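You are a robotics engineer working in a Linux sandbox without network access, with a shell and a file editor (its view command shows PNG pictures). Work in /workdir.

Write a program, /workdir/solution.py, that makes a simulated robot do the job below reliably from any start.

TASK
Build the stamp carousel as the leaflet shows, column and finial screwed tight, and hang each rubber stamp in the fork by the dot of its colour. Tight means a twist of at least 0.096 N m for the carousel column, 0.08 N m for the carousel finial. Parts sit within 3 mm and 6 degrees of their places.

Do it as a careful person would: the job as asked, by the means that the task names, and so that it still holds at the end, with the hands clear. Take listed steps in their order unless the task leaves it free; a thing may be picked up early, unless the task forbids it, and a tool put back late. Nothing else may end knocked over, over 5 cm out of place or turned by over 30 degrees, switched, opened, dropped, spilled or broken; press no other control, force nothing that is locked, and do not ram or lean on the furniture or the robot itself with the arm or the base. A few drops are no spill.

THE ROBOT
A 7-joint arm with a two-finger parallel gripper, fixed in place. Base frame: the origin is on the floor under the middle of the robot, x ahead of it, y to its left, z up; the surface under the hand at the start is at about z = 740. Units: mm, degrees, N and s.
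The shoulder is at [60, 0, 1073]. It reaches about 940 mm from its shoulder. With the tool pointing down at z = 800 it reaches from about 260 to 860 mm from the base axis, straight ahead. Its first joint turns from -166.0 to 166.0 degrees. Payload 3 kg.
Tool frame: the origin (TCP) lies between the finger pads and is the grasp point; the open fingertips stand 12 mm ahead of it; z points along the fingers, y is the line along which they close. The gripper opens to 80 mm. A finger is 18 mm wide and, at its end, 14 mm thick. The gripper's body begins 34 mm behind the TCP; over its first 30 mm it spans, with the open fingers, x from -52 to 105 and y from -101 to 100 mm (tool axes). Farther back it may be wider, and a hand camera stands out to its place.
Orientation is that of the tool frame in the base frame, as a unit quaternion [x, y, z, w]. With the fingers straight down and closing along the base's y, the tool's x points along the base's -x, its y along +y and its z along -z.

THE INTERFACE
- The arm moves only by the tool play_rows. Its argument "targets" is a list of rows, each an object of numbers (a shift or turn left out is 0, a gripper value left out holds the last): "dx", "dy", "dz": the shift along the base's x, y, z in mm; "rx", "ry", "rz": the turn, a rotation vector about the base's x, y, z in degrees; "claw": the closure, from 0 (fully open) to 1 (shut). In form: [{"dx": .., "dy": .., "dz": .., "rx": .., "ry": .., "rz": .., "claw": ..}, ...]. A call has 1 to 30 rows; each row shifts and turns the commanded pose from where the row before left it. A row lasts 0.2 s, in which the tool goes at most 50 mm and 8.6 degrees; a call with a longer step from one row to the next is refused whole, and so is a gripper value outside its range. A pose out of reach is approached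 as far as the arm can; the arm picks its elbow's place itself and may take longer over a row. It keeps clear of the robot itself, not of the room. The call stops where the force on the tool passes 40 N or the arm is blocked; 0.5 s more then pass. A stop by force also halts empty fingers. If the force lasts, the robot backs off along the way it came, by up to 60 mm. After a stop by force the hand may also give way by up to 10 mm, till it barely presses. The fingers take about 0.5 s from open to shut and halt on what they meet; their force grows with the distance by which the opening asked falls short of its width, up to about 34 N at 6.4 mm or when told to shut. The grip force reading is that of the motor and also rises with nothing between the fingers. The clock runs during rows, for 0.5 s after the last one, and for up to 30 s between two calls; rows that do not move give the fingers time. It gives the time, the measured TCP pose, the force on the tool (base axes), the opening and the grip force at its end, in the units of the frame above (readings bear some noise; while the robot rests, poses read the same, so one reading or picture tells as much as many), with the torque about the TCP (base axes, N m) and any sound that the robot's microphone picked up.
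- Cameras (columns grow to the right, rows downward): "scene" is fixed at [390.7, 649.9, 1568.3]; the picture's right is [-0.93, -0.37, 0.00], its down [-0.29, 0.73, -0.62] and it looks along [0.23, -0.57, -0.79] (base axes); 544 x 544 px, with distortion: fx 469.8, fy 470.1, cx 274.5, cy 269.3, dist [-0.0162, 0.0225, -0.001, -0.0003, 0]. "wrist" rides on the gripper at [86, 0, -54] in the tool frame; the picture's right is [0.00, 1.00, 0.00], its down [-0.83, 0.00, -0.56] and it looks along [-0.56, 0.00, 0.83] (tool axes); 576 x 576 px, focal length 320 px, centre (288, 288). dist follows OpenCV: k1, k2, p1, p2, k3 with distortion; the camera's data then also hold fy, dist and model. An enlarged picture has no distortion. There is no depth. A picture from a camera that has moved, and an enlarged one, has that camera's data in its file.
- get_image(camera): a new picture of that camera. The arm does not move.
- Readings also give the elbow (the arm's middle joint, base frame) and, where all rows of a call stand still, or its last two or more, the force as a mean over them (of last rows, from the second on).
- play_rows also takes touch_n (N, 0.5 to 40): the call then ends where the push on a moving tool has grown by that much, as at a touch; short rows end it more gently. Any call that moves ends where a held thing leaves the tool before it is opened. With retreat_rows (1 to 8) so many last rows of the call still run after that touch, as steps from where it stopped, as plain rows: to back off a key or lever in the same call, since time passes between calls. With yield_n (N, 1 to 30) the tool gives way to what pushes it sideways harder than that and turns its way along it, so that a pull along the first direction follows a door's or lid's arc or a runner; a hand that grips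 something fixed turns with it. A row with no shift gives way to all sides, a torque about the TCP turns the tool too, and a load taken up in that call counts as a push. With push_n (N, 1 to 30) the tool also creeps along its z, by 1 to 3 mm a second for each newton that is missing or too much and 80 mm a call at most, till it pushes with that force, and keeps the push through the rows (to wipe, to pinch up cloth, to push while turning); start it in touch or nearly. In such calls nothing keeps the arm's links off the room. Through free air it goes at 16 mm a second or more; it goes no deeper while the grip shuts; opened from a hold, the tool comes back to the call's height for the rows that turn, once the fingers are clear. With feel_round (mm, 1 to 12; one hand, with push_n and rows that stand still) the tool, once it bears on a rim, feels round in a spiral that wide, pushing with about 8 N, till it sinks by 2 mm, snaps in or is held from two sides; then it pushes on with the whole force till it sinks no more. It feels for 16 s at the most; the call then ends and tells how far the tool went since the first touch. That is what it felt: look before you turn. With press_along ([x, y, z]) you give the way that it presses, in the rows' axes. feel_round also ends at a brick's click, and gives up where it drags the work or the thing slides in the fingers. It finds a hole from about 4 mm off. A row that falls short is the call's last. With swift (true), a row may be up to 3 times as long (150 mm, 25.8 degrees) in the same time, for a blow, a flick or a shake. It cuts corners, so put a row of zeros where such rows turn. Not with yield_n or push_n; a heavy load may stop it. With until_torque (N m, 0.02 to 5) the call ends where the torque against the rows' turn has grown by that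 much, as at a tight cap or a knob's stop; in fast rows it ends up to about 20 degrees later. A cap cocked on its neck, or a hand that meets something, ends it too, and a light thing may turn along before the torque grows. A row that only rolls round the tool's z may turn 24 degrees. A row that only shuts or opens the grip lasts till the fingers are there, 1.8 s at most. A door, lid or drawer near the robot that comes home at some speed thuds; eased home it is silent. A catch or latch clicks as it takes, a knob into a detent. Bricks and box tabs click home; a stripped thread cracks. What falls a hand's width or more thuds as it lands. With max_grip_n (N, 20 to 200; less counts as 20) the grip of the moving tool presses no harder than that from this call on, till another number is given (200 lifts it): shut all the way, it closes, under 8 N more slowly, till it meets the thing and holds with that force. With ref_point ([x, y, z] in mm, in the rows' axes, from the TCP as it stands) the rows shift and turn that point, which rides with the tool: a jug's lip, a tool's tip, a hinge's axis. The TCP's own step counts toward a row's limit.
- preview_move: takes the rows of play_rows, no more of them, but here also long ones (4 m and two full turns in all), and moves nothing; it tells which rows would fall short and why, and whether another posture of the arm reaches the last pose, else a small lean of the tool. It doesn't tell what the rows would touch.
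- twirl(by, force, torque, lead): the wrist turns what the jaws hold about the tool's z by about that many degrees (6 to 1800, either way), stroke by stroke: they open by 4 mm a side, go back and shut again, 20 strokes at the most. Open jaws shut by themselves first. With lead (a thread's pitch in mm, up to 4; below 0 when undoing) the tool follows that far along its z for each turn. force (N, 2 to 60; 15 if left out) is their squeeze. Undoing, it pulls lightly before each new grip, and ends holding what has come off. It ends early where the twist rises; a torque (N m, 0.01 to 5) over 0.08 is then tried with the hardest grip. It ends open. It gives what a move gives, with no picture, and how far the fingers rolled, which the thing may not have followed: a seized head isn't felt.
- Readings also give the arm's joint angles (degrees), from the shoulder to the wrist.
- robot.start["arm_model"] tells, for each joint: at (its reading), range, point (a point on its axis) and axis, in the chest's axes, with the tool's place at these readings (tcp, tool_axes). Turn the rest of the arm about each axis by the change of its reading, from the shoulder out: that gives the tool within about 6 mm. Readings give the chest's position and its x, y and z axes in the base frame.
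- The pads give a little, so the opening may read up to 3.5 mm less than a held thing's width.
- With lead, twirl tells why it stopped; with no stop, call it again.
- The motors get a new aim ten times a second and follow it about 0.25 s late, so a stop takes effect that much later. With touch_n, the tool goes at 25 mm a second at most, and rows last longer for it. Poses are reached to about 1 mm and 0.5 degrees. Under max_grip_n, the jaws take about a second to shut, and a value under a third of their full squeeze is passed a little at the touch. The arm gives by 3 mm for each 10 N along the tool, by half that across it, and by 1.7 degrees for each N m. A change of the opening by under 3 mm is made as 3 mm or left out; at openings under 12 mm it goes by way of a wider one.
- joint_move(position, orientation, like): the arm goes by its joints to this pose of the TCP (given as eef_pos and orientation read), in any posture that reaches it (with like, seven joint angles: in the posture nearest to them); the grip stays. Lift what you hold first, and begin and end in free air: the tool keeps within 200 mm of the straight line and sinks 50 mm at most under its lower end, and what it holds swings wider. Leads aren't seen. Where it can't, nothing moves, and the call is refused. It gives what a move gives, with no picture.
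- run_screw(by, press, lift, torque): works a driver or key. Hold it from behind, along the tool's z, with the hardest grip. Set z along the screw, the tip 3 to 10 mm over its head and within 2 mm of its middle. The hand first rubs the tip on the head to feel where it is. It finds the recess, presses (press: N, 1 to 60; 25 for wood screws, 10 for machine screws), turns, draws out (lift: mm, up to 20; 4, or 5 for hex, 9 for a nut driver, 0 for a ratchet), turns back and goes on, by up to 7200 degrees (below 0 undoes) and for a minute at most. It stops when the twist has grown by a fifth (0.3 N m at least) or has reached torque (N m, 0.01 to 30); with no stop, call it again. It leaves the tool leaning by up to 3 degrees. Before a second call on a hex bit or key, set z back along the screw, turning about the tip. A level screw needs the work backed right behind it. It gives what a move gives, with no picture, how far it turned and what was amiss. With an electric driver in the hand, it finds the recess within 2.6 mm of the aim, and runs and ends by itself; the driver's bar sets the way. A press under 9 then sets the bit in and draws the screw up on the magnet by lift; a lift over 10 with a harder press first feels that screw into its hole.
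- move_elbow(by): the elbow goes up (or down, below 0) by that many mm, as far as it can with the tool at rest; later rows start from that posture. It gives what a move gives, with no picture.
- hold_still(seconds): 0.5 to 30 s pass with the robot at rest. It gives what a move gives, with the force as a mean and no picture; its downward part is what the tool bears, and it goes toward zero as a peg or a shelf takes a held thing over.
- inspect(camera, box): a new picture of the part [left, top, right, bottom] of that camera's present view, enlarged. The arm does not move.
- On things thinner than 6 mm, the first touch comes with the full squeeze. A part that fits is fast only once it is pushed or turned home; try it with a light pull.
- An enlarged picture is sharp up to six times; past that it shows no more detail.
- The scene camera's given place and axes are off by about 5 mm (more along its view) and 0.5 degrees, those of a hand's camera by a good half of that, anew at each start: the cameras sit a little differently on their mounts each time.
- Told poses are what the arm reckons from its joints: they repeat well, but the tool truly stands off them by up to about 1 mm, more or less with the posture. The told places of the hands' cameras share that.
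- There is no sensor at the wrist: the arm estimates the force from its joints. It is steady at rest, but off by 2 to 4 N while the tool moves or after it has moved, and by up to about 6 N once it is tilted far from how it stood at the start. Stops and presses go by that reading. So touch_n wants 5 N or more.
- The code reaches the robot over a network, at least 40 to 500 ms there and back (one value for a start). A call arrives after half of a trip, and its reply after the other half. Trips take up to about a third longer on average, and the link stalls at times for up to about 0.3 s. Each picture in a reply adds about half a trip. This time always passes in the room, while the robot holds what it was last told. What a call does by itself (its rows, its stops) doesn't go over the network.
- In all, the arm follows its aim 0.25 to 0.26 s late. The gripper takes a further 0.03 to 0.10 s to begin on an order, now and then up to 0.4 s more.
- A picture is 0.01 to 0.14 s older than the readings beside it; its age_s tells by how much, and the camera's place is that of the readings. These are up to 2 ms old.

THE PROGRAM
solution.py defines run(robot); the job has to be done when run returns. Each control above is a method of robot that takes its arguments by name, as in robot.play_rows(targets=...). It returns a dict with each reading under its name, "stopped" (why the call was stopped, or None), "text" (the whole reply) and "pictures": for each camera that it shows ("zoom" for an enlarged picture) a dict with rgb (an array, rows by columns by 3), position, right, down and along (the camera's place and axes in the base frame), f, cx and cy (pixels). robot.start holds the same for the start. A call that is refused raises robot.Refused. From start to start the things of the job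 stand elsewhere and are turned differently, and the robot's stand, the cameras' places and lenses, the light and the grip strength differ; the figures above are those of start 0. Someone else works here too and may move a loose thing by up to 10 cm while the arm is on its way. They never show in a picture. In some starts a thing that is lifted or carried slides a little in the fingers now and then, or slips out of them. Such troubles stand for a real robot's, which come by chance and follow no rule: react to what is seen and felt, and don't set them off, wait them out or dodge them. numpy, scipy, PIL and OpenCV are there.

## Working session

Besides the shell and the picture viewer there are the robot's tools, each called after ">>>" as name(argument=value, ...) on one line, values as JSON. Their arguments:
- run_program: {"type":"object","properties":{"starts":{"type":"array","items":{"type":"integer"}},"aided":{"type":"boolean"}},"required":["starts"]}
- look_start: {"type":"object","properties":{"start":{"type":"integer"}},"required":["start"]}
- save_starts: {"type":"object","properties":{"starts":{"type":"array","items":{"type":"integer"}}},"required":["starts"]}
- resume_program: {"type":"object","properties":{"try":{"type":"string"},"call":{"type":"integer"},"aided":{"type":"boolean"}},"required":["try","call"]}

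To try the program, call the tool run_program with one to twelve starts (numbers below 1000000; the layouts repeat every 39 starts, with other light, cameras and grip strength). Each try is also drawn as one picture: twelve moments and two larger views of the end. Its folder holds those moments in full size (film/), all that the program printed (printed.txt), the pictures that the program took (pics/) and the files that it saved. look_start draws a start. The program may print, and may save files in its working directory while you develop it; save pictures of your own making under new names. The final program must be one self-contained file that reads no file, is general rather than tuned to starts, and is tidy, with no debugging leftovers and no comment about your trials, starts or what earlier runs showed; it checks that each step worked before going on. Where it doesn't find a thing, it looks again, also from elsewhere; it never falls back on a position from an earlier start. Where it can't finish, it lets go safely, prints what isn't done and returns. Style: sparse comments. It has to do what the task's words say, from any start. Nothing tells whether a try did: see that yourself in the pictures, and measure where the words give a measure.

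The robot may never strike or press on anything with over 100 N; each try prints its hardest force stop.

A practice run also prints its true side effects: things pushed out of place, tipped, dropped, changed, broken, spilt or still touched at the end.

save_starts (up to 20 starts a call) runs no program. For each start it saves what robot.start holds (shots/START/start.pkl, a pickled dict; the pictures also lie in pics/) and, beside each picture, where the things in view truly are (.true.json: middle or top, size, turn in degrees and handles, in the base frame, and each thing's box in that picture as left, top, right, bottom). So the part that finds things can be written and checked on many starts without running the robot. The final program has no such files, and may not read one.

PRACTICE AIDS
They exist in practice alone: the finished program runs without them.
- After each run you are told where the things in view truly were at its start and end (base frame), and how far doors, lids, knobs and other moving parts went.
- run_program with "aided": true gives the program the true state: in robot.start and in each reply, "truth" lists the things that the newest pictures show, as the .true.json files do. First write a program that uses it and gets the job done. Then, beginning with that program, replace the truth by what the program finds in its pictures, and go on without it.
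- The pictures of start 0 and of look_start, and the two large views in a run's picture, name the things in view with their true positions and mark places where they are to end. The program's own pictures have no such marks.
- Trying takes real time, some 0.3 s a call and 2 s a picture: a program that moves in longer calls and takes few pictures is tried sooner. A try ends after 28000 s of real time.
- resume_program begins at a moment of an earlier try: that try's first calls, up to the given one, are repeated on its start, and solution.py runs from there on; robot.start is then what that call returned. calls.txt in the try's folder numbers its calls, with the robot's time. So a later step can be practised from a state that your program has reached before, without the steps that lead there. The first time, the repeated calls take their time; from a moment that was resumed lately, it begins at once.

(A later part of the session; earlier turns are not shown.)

View /workdir/pics/sc0.png

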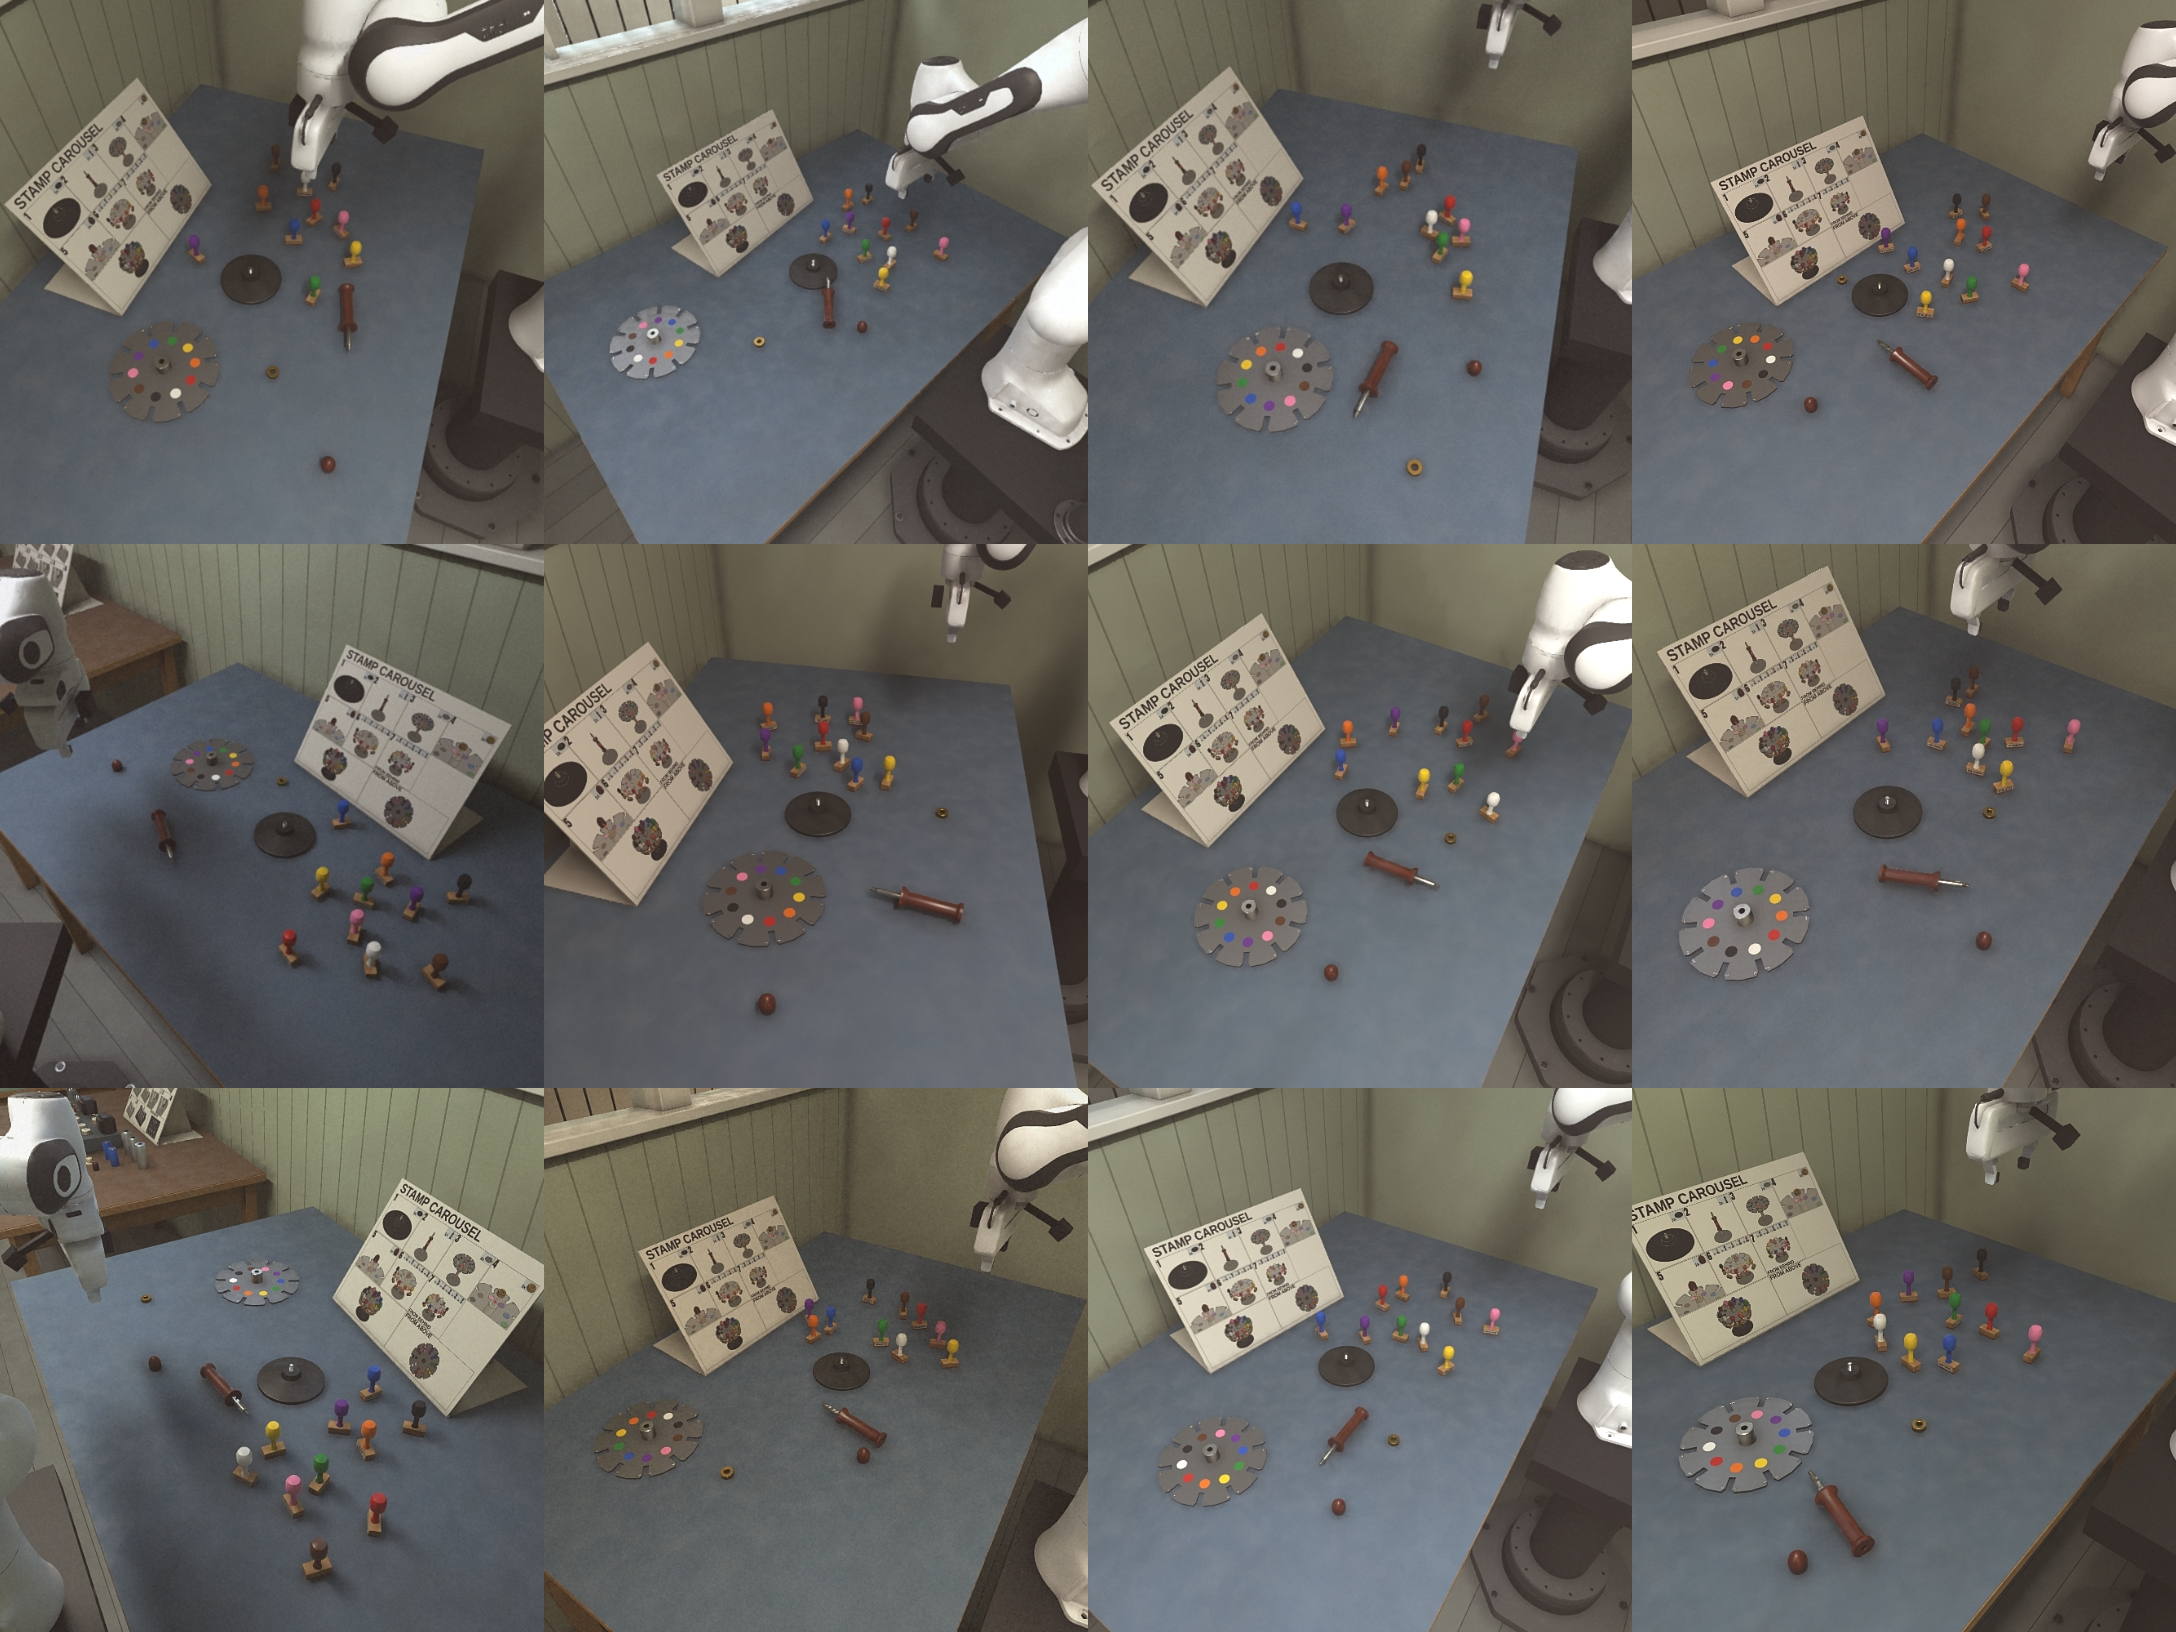

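```bash
cd /workdir; cat > lay.py <<'E'
import json,pickle,numpy as np
for s in range(39):
    t=json.load(open(f'shots/{s}/pics/000_scene.true.json'))['things']
    w=json.load(open(f'shots/{s}/pics/000_wrist.true.json'))['things']
    D={x['name']:x for x in w}; D.update({x['name']:x for x in t})
    st=[k for k in D if 'stamp' in k]
    o=f'{s} '
    for k in ['carousel foot','carousel wheel','carousel column','brass collar','carousel finial']:
        if k in D:
            c=D[k]['centre']; o+=f"{k.split()[1][:3]}({c[0]:.0f},{c[1]:.0f} r{np.hypot(c[0]-60,c[1]):.0f} t{D[k]['tilt']}" +(f" y{D[k]['yaw']:.0f}" if k in('carousel foot','carousel column') else '')+') '
    P=np.array([D[k]['centre'][:2] for k in st]); r=np.hypot(P[:,0]-60,P[:,1]); dd=np.linalg.norm(P[:,None]-P[None],axis=2)+1e3*np.eye(len(P))
    print(o,len(st),f'r{r.min():.0f}-{r.max():.0f} d{dd.min():.0f}',set(D[k]['tilt'] for k in st))
E
python3 lay.py
cat > solution.py <<'E'
import numpy as np, cv2
from scipy.spatial.transform import Rotation as Rot
def run(robot):
    s=robot.start
    print(s.get('truth'))
    def go(r,p,R,claw=None):
        p0=np.array(r['eef_pos']);R0=Rot.from_quat(r['orientation'])
        d=np.array(p)-p0; rv=np.degrees((R*R0.inv()).as_rotvec())
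        n=int(max(np.linalg.norm(d)/45,np.linalg.norm(rv)/8))+1
        rows=[dict(dx=d[0]/n,dy=d[1]/n,dz=d[2]/n,rx=rv[0]/n,ry=rv[1]/n,rz=rv[2]/n) for i in range(n)]
        r=robot.play_rows(targets=rows); print(r['text'],r['pictures'].keys(), r.keys()); return r
    D=Rot.from_quat([0,1,0,0])
    r=go(s,[760,100,1020],Rot.from_euler('y',-15,degrees=True)*D)
    a=robot.get_image(camera='wrist'); print(a['text'])
    for b in [(130,100,290,260),(290,100,450,260),(130,240,290,400),(290,240,450,400)]:
        a=robot.inspect(camera='wrist',box=list(b)); print(a['text'],{k:(v if k!='rgb' else v.shape) for k,v in a['pictures']['zoom'].items()})
E
```

```text
0 foo(660,100 r608 t0 y-90) whe(728,353 r756 t0) col(437,126 r397 t88 y-72) col(535,286 r554 t0) fin(387,407 r522 t0)  10 r410-741 d71 {0}
1 foo(610,100 r559 t0 y-90) whe(695,525 r824 t0) col(500,149 r465 t88 y138) col(523,349 r580 t0) fin(389,142 r358 t0)  10 r386-701 d73 {0}
2 whe(649,473 r755 t0) col(479,429 r600 t88 y-95) col(371,545 r627 t0) fin(318,343 r429 t0)  10 r353-715 d62 {0}
3 whe(727,525 r849 t0) col(484,300 r519 t88 y-178) col(759,231 r736 t0) fin(545,490 r689 t0)  10 r384-706 d68 {0}
4 whe(398,680 r759 t0) col(322,413 r489 t88 y110) col(571,604 r791 t0) fin(166,661 r669 t0)  10 r534-875 d66 {0}
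5 whe(707,421 r772 t0) col(459,396 r562 t88 y173) col(419,150 r389 t0) fin(649,616 r852 t0)  10 r481-784 d68 {0}
6 foo(710,150 r667 t0 y-90) whe(771,468 r851 t0) col(569,253 r568 t88 y4) col(527,123 r483 t0) fin(580,490 r714 t0)  10 r424-795 d71 {0}
7 foo(610,200 r585 t0 y-90) whe(651,523 r789 t0) col(459,294 r496 t88 y25) col(453,89 r403 t0) fin(320,330 r420 t0)  10 r396-675 d58 {0}
8 foo(610,200 r585 t0 y-90) whe(719,550 r858 t0) col(483,219 r476 t88 y95) col(457,606 r724 t0) fin(394,366 r495 t0)  10 r369-670 d58 {0}
9 foo(610,-200 r585 t0 y-90) whe(826,175 r786 t0) col(506,-62 r450 t88 y172) col(636,161 r598 t0) fin(445,-3 r385 t0)  10 r499-816 d59 {0}
10 whe(683,552 r832 t0) col(494,382 r578 t88 y-88) col(409,325 r477 t0) fin(415,506 r618 t0)  10 r330-680 d59 {0}
11 foo(610,250 r604 t0 y-90) whe(626,460 r729 t0) col(418,462 r584 t88 y167) col(444,257 r462 t0) fin(394,547 r641 t0)  10 r347-660 d69 {0}
12 foo(660,150 r618 t0 y-90) whe(676,472 r776 t0) col(480,193 r462 t88 y145) col(537,56 r480 t0) fin(638,278 r641 t0)  10 r422-729 d67 {0}
13 foo(660,200 r632 t0 y-90) whe(727,553 r866 t0) col(458,180 r437 t88 y23) col(446,372 r536 t0)  10 r436-801 d80 {0}
14 foo(610,200 r585 t0 y-90) whe(686,434 r762 t0) col(416,358 r505 t88 y-174) col(767,189 r732 t0) fin(346,477 r556 t0)  10 r298-748 d72 {0}
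15 foo(660,200 r632 t0 y-90) whe(715,525 r839 t0) col(420,303 r471 t88 y111) col(545,63 r489 t0) fin(511,403 r605 t0)  10 r418-766 d58 {0}
16 foo(710,100 r658 t0 y-90) whe(698,440 r775 t0) col(590,165 r555 t88 y148) col(716,257 r705 t0) fin(523,269 r535 t0)  10 r472-760 d71 {0}
17 foo(643,361 r686 t0 y-45) whe(495,568 r715 t0) col(428,332 r496 t88 y147) col(457,347 r527 t0) fin(252,506 r541 t0)  10 r516-861 d56 {0}
18 foo(660,200 r632 t0 y-90) whe(677,539 r819 t0) col(644,357 r684 t88 y35) col(430,272 r459 t0) fin(497,546 r699 t0)  10 r390-727 d58 {0}
19 whe(276,819 r847 t0) col(214,533 r555 t88 y148) col(450,595 r711 t0) fin(209,644 r661 t0)  10 r491-807 d66 {0}
20 foo(610,200 r585 t0 y-90) whe(679,632 r885 t0) col(551,314 r583 t0 y-129) col(472,262 r488 t0) fin(431,590 r697 t0)  10 r327-681 d66 {0}
21 foo(610,100 r559 t0 y-90) whe(672,419 r742 t0) col(408,182 r393 t88 y-158) col(394,388 r512 t0) fin(397,271 r432 t0)  10 r400-738 d62 {0}
22 foo(610,100 r559 t0 y-90) whe(689,382 r736 t0) col(406,201 r400 t88 y-88) col(507,144 r470 t0) fin(540,239 r536 t0)  10 r409-696 d58 {0}
23 foo(660,200 r632 t0 y-90) whe(719,467 r808 t0) col(476,225 r473 t88 y158) col(455,478 r620 t0) fin(475,329 r530 t0)  10 r353-763 d57 {0}
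24 whe(642,610 r843 t0) col(613,421 r695 t88 y175) col(719,313 r730 t0) fin(480,320 r528 t0)  10 r390-626 d61 {0}
25 foo(610,300 r626 t0 y-90) whe(607,653 r852 t0) col(384,375 r496 t88 y-173) col(450,489 r625 t0) fin(552,421 r648 t0)  10 r369-716 d55 {0}
26 foo(710,200 r680 t0 y-90) whe(749,541 r876 t0) col(445,314 r497 t88 y-48) col(582,363 r636 t0) fin(502,469 r644 t0)  10 r492-853 d62 {0}
27 whe(749,555 r885 t0) col(420,182 r403 t88 y-16) col(548,544 r731 t0) fin(492,253 r501 t0)  10 r436-773 d60 {0}
28 foo(643,361 r686 t0 y-45) whe(408,702 r784 t0) col(429,386 r534 t88 y-43) col(232,466 r497 t0) fin(318,254 r362 t0)  10 r532-893 d64 {0}
29 whe(593,541 r759 t0) col(503,164 r472 t88 y-95) col(797,254 r780 t0) fin(590,315 r617 t0)  10 r371-739 d63 {0}
30 foo(610,0 r550 t0 y-90) whe(676,392 r730 t0) col(462,113 r418 t88 y-56) col(322,258 r368 t0) fin(536,222 r525 t0)  10 r419-728 d72 {0}
31 whe(756,536 r878 t0) col(426,422 r559 t88 y-165) col(560,274 r570 t0) fin(548,471 r678 t0)  10 r401-741 d61 {0}
32 foo(660,100 r608 t0 y-90) whe(715,503 r826 t0) col(510,235 r508 t88 y-155) col(498,381 r581 t0) fin(573,394 r647 t0)  10 r434-758 d63 {0}
33 foo(610,150 r570 t0 y-90) whe(731,566 r878 t0) col(432,306 r482 t88 y76) col(683,265 r677 t0) fin(324,385 r467 t0)  10 r388-719 d64 {0}
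34 foo(660,150 r618 t0 y-90) whe(696,352 r727 t0) col(439,176 r418 t88 y125) col(545,153 r509 t0) fin(486,315 r530 t0)  10 r434-737 d62 {0}
35 foo(610,200 r585 t0 y-90) whe(651,530 r794 t0) col(384,301 r442 t88 y95) col(390,461 r567 t0) fin(404,515 r619 t0)  10 r341-702 d62 {0}
36 whe(407,717 r797 t0) col(503,453 r634 t88 y150) col(414,372 r514 t0) fin(334,491 r562 t0)  10 r479-841 d59 {0}
37 foo(360,644 r710 t0 y-45) whe(207,836 r849 t0) col(105,651 r653 t88 y-176) col(211,545 r566 t0) fin(32,684 r685 t0)  10 r431-806 d68 {0}
38 foo(502,502 r669 t0 y-45) whe(313,783 r823 t0) col(358,412 r508 t88 y55) col(494,716 r837 t0) fin(200,538 r556 t0)  10 r444-802 d64 {0}
```

>>> run_program(starts=[0], aided=true)

```text
start 0: the program ran to its end; ended at 3 s after 6 calls; force stops 0; side effects: none; picture: runs/004_start0/film.png
truly, at the start (base frame, mm): carousel wheel middle [728.0, 353.0, 755.0], turned -93.0 degrees; brass collar middle [535.0, 286.0, 744.0], turned -84.0 degrees; red rubber stamp middle [589.0, -112.0, 776.0], turned 65.0 degrees; orange rubber stamp middle [718.0, -108.0, 776.0], turned 27.0 degrees; yellow rubber stamp middle [469.0, -22.0, 776.0], turned 31.0 degrees; green rubber stamp middle [519.0, 98.0, 776.0], turned -95.0 degrees; blue rubber stamp middle [612.0, -35.0, 776.0], turned 25.0 degrees; purple rubber stamp middle [795.0, 91.0, 776.0], turned -24.0 degrees; pink rubber stamp middle [519.0, -98.0, 776.0], turned 148.0 degrees; brown rubber stamp middle [747.0, -261.0, 776.0], turned -86.0 degrees; black rubber stamp middle [583.0, -251.0, 776.0], turned 90.0 degrees; white rubber stamp middle [642.0, -194.0, 776.0], turned -161.0 degrees; carousel column middle [437.0, 126.0, 757.0], turned -72.0 degrees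; carousel finial middle [387.0, 407.0, 755.0], turned -166.0 degrees; carousel foot middle [660.0, 100.0, 761.0], turned -90.0 degrees
truly, at the end (base frame, mm): carousel wheel middle [728.0, 353.0, 755.0], turned -93.0 degrees; brass collar middle [535.0, 286.0, 744.0], turned -84.0 degrees; red rubber stamp middle [589.0, -112.0, 776.0], turned 65.0 degrees; orange rubber stamp middle [718.0, -108.0, 776.0], turned 27.0 degrees; yellow rubber stamp middle [469.0, -22.0, 776.0], turned 31.0 degrees; green rubber stamp middle [519.0, 98.0, 776.0], turned -95.0 degrees; blue rubber stamp middle [612.0, -35.0, 776.0], turned 25.0 degrees; purple rubber stamp middle [795.0, 91.0, 776.0], turned -24.0 degrees; pink rubber stamp middle [519.0, -98.0, 776.0], turned 148.0 degrees; brown rubber stamp middle [747.0, -261.0, 776.0], turned -86.0 degrees; black rubber stamp middle [583.0, -251.0, 776.0], turned 90.0 degrees; white rubber stamp middle [642.0, -194.0, 776.0], turned -161.0 degrees; carousel column middle [437.0, 126.0, 757.0], turned -72.0 degrees; carousel finial middle [387.0, 407.0, 755.0], turned -166.0 degrees; carousel leaflet middle [965.0, 77.0, 873.0], turned -89.0 degrees; carousel foot middle [660.0, 100.0, 761.0], turned -90.0 degrees
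.0]}, {'name': 'white rubber stamp', 'centre': [642.0, -194.0, 776.0], 'size': [38.0, 24.0, 72.0], 'yaw': -161.0, 'tilt': 0, 'foot_top_z': [740.0, 812.0]}, {'name': 'carousel column', 'centre': [437.0, 126.0, 757.0], 'size': [36.0, 36.0, 151.0], 'yaw': -72.0, 'tilt': 88, 'foot_top_z': [737.0, 778.0]}, {'name': 'carousel finial', 'centre': [387.0, 407.0, 755.0], 'size': [25.0, 25.0, 30.0], 'yaw': -166.0, 'tilt': 0, 'foot_top_z': [740.0, 770.0]}, {'name': 'carousel foot', 'centre': [660.0, 100.0, 761.0], 'size': [132.0, 132.0, 42.0], 'yaw': -90.0, 'tilt': 0, 'foot_top_z': [740.0, 782.0]}]
time_s: 1.8
eef_pos: [760.0, 100.6, 1019.8]
orientation: [0.001, 0.992, 0.0, 0.128]
wrist_force: [0.7, 0.9, 1.3]
wrist_torque: [-0.07, 0.19, 0.1]
width: 80.1
finger_force: 0.0
joint angles: [7.5, 23.2, 1.2, 98.7, -3.8, 43.6, 11.0]
elbow: [259.2, 28.0, 1331.0]
joints allow a turn about the tool's z of: [140.0, -240.0]
chest position: [-0.1, -0.1, 1073.0]
chest axes: [[1.0, 0.0, 0.0001], [0.0, 1.0, 0.0], [-0.0001, 0.0, 1.0]] dict_keys([]) dict_keys(['stopped', 'text', 'time_s', 'eef_pos', 'orientation', 'wrist_force', 'wrist_torque', 'width', 'finger_force', 'joint angles', 'elbow', "joints allow a turn about the tool's z of", 'chest position', 'chest axes', 'truth', 'pictures'])
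taken
3.60 times; it has an f, cx and cy of its own {'position': array([ 663.1,  100.4, 1049.1]), 'right': array([ 2.e-03,  1.e+00, -6.e-04]), 'down': array([ 0.6533, -0.0009,  0.7571]), 'along': array([ 0.7571, -0.002 , -0.6533]), 'f': 1152.6, 'cx': 568.8, 'cy': 676.8, 'age_s': 0.081, 'rgb': (576, 576, 3)}
3.60 times; it has an f, cx and cy of its own {'position': array([ 663.1,  100.3, 1049.1]), 'right': array([ 2.e-03,  1.e+00, -5.e-04]), 'down': array([ 0.6531, -0.0009,  0.7573]), 'along': array([ 0.7573, -0.0019, -0.6532]), 'f': 1152.6, 'cx': -7.2, 'cy': 676.8, 'age_s': 0.098, 'rgb': (576, 576, 3)}
3.60 times; it has an f, cx and cy of its own {'position': array([ 663. ,  100.3, 1049.2]), 'right': array([ 2.1e-03,  1.0e+00, -5.0e-04]), 'down': array([ 0.6531, -0.0009,  0.7573]), 'along': array([ 0.7573, -0.002 , -0.6531]), 'f': 1152.6, 'cx': 568.8, 'cy': 172.8, 'age_s': 0.102, 'rgb': (576, 576, 3)}
3.60 times; it has an f, cx and cy of its own {'position': array([ 663. ,  100.3, 1049.2]), 'right': array([ 2.e-03,  1.e+00, -6.e-04]), 'down': array([ 0.6532, -0.0009,  0.7572]), 'along': array([ 0.7572, -0.0019, -0.6532]), 'f': 1152.6, 'cx': -7.2, 'cy': 172.8, 'age_s': 0.076, 'rgb': (576, 576, 3)}
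```

```bash
cd /workdir; ls runs/004_start0 runs/004_start0/pics; cat runs/004_start0/calls.txt; cat > mont.py <<'E'
import sys
from PIL import Image
out,cols,sz=sys.argv[1],int(sys.argv[2]),int(sys.argv[3]); fs=sys.argv[4:]
rows=(len(fs)+cols-1)//cols
im=Image.new('RGB',(sz*cols,sz*rows))
for i,f in enumerate(fs):
    a=Image.open(f).convert('RGB'); k=sz/max(a.size)
    im.paste(a.resize((int(a.size[0]*k),int(a.size[1]*k)),Image.LANCZOS),(sz*(i%cols),sz*(i//cols)))
im.save(out)
E
python3 mont.py pics/m.png 2 576 runs/004_start0/pics/*zoom*.png; python3 -c "
from PIL import Image
Image.open('/workdir/pics/m.png').rotate(180).save('/workdir/pics/m.png')"
```

```text
runs/004_start0:
calls.txt
film
film.png
pics
printed.txt
solution.py

runs/004_start0/pics:
000_scene.json
000_scene.png
000_wrist.json
000_wrist.png
002_wrist.json
002_wrist.png
003_zoom.json
003_zoom.png
004_zoom.json
004_zoom.png
005_zoom.json
005_zoom.png
006_zoom.json
006_zoom.png
1 1.8 s play_rows
2 2.0 s get_image
3 2.2 s inspect
4 2.5 s inspect
5 2.7 s inspect
6 3.0 s inspect
```

View /workdir/pics/m.png

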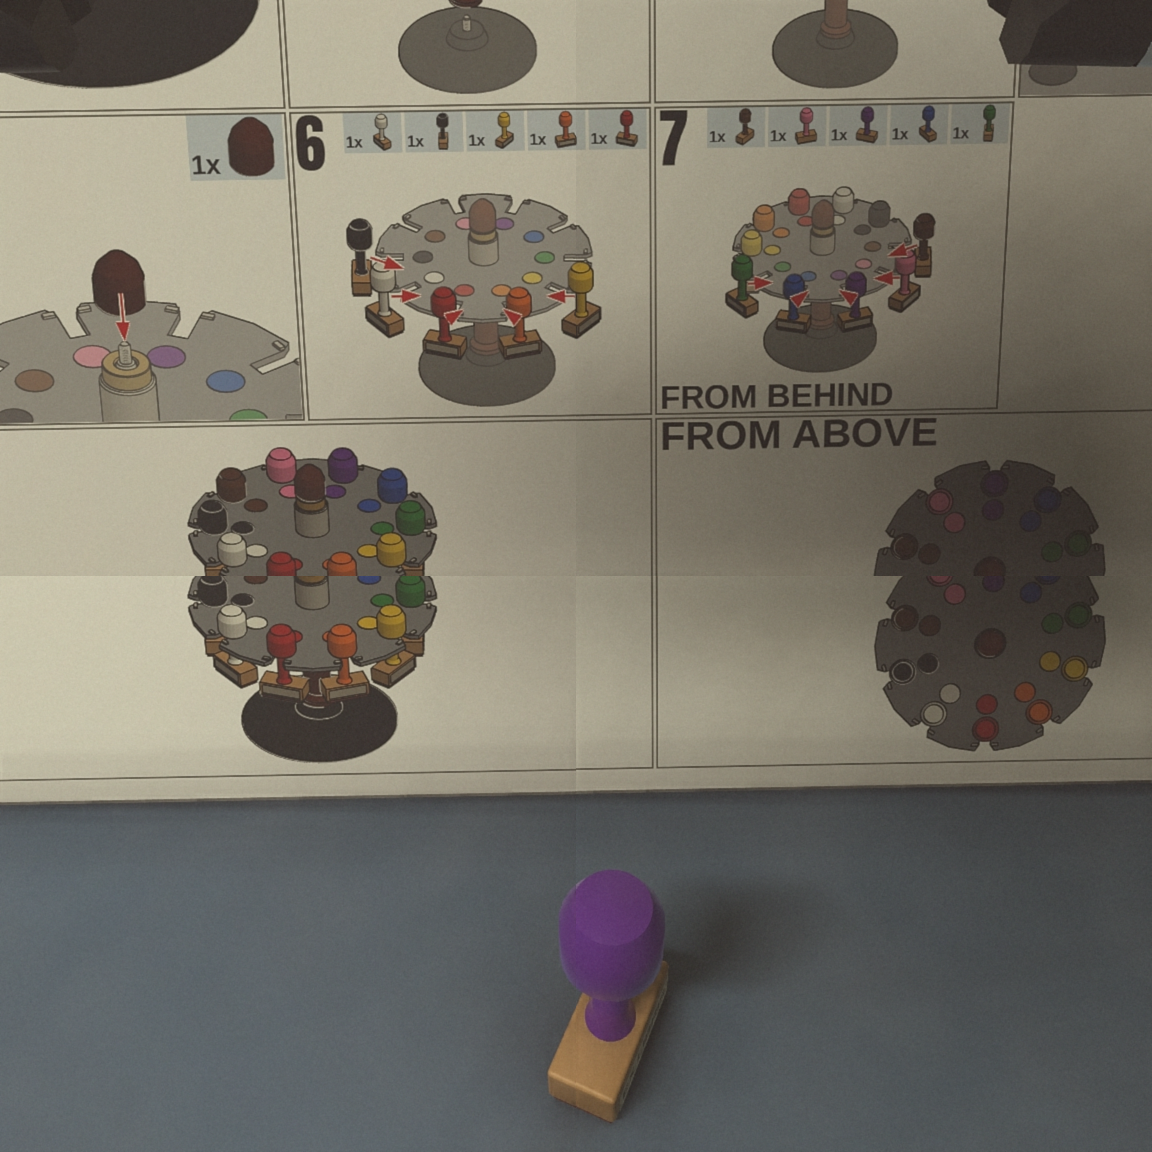

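```bash
cd /workdir; cat > solution.py <<'E'
import numpy as np, cv2
from scipy.spatial.transform import Rotation as Rot
def run(robot):
    s=robot.start
    st={'r':s}
    def go(p,R,claw=None):
        r=st['r']
        p0=np.array(r['eef_pos']);R0=Rot.from_quat(r['orientation'])
        d=np.array(p)-p0; rv=np.degrees((R*R0.inv()).as_rotvec())
        n=int(max(np.linalg.norm(d)/45,np.linalg.norm(rv)/8))+1
        rows=[dict(dx=d[0]/n,dy=d[1]/n,dz=d[2]/n,rx=rv[0]/n,ry=rv[1]/n,rz=rv[2]/n) for i in range(n)]
        r=robot.play_rows(targets=rows); print(r['eef_pos'],r['stopped'],r['joint angles']); st['r']=r
    def zoom(P,half):
        a=robot.get_image(camera='wrist')['pictures']['wrist']
        d=np.array(P)-a['position']; z=d@a['along']; u=288+a['f']*(d@a['right'])/z; v=288+a['f']*(d@a['down'])/z; h=max(48,a['f']*half/z)
        u=np.clip(u,h,576-h); v=np.clip(v,h,576-h)
        robot.inspect(camera='wrist',box=[int(u-h),int(v-h),int(u+h),int(v+h)])
    D=Rot.from_quat([0,1,0,0])
    def cam_at(P,dist,az,el):
        # camera looks along azimuth az, pitched down by el
        R=Rot.from_euler('z',az,degrees=True)*Rot.from_euler('y',el-55.8,degrees=True)*D
        al=R.apply([-0.56,0,0.83]); c=np.array(P)-dist*al
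        go(c-R.apply([86,0,-54]),R)
    go([740,80,1080],Rot.from_euler('y',-15,degrees=True)*D)
    zoom([985,180,930],110); zoom([985,-30,930],110)
    go([560,200,1080],D)
    cam_at([728,353,750],260,25,88); zoom([728,353,750],115); zoom([728-80,353,745],40)
    cam_at([728,353,750],260,25,45); zoom([728,353,750],115); zoom([728,353,750],40); zoom([728-80,353-30,745],40)
    go([560,200,1000],D)
    cam_at([660,100,765],260,25,35); zoom([660,100,765],75);zoom([660,100,770],40)
    go([500,200,1000],D)
    cam_at([535,286,744],170,25,45); zoom([535,286,744],25)
    cam_at([387,407,755],170,45,35); zoom([387,407,755],25)
    go([437,200,1000],D)
    cam_at([437,126,757],230,18,85); zoom([437,126,757],90); zoom([425,175,757],35); zoom([450,75,757],35)
    cam_at([469,-22,776],200,-40,35); zoom([469,-22,776],45)
    go([437,100,1000],D)
    cam_at([460,54,757],220,108,40); zoom([460,54,757],30)
E
```

```text
(no output)
```

>>> run_program(starts=[0])

```text
start 0: the program ran to its end; ended at 36 s after 46 calls; force stops 0; side effects: none; picture: runs/005_start0/film.png
truly, at the start (base frame, mm): carousel wheel middle [728.0, 353.0, 755.0], turned -93.0 degrees; brass collar middle [535.0, 286.0, 744.0], turned -84.0 degrees; red rubber stamp middle [589.0, -112.0, 776.0], turned 65.0 degrees; orange rubber stamp middle [718.0, -108.0, 776.0], turned 27.0 degrees; yellow rubber stamp middle [469.0, -22.0, 776.0], turned 31.0 degrees; green rubber stamp middle [519.0, 98.0, 776.0], turned -95.0 degrees; blue rubber stamp middle [612.0, -35.0, 776.0], turned 25.0 degrees; purple rubber stamp middle [795.0, 91.0, 776.0], turned -24.0 degrees; pink rubber stamp middle [519.0, -98.0, 776.0], turned 148.0 degrees; brown rubber stamp middle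 [747.0, -261.0, 776.0], turned -86.0 degrees; black rubber stamp middle [583.0, -251.0, 776.0], turned 90.0 degrees; white rubber stamp middle [642.0, -194.0, 776.0], turned -161.0 degrees; carousel column middle [437.0, 126.0, 757.0], turned -72.0 degrees; carousel finial middle [387.0, 407.0, 755.0], turned -166.0 degrees; carousel foot middle [660.0, 100.0, 761.0], turned -90.0 degrees
truly, at the end (base frame, mm): carousel wheel middle [728.0, 353.0, 755.0], turned -93.0 degrees; brass collar middle [535.0, 286.0, 744.0], turned -84.0 degrees; red rubber stamp middle [589.0, -112.0, 776.0], turned 65.0 degrees; orange rubber stamp middle [718.0, -108.0, 776.0], turned 27.0 degrees; yellow rubber stamp middle [469.0, -22.0, 776.0], turned 31.0 degrees; green rubber stamp middle [519.0, 98.0, 776.0], turned -95.0 degrees; blue rubber stamp middle [612.0, -35.0, 776.0], turned 25.0 degrees; purple rubber stamp middle [795.0, 91.0, 776.0], turned -24.0 degrees; pink rubber stamp middle [519.0, -98.0, 776.0], turned 148.0 degrees; brown rubber stamp middle [747.0, -261.0, 776.0], turned -86.0 degrees; white rubber stamp middle [642.0, -194.0, 776.0], turned -161.0 degrees; carousel column middle [437.0, 126.0, 757.0], turned -72.0 degrees; carousel finial middle [387.0, 407.0, 755.0], turned -166.0 degrees; carousel foot middle [660.0, 100.0, 761.0], turned -90.0 degrees
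[739.3, 80.0, 1079.7] None [6.3, 16.0, 0.9, 100.4, -3.1, 49.1, 9.0]
[559.7, 200.9, 1080.6] None [14.1, -2.1, 7.6, 119.7, 0.3, 62.1, 21.7]
[698.5, 316.0, 967.4] None [23.7, 68.1, 8.4, 22.8, -5.4, 111.4, 10.3]
[647.4, 315.5, 898.9] None [19.4, 28.5, 9.3, 109.1, -9.4, 32.4, 9.6]
[559.9, 200.1, 999.7] None [15.0, 3.0, 6.8, 126.2, 0.0, 50.4, 21.6]
[557.6, 50.8, 895.3] None [1.3, 6.5, 8.2, 147.4, 36.1, 7.7, -50.3]
[499.7, 200.6, 999.5] None [15.0, -5.7, 9.5, 136.5, 0.9, 49.1, 23.8]
[512.6, 275.0, 828.1] None [21.2, 20.4, 8.0, 137.7, -15.9, 11.9, 18.6]
[359.6, 379.3, 833.8] None [65.7, 16.8, -19.1, 150.1, -30.6, -8.1, 34.7]
[436.7, 200.1, 999.9] None [29.6, -15.3, -1.7, 146.8, -0.4, 48.5, 28.4]
[465.6, 134.2, 896.4] None [26.0, 11.7, -7.8, 129.3, 1.9, 68.2, -1.4]
[419.1, 20.2, 871.7] None [3.1, -7.4, -5.3, 165.2, -68.5, 14.4, 103.4]
[437.3, 99.9, 1000.0] None [37.5, -23.6, -23.0, 152.6, -11.8, 50.0, 23.9]
[482.3, -13.7, 871.0] None [95.6, -17.3, -104.5, 147.8, -4.5, 35.2, -112.5]
```

```bash
cd /workdir; ls runs/005_start0/pics/*zoom*png | tr '\n' ' '; f=(runs/005_start0/pics/*zoom*png); python3 mont.py pics/m.png 2 576 ${f[1]} ${f[0]};  python3 -c "
from PIL import Image
Image.open('/workdir/pics/m.png').rotate(180).save('/workdir/pics/m.png')"; python3 mont.py pics/m2.png 3 576 ${f[@]:2:9}; python3 mont.py pics/m3.png 3 576 ${f[@]:11}
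```

```text
runs/005_start0/pics/003_zoom.png runs/005_start0/pics/005_zoom.png runs/005_start0/pics/010_zoom.png runs/005_start0/pics/012_zoom.png runs/005_start0/pics/015_zoom.png runs/005_start0/pics/017_zoom.png runs/005_start0/pics/019_zoom.png runs/005_start0/pics/024_zoom.png runs/005_start0/pics/026_zoom.png runs/005_start0/pics/031_zoom.png runs/005_start0/pics/034_zoom.png runs/005_start0/pics/039_zoom.png runs/005_start0/pics/041_zoom.png runs/005_start0/pics/043_zoom.png runs/005_start0/pics/047_zoom.png runs/005_start0/pics/052_zoom.png 
```

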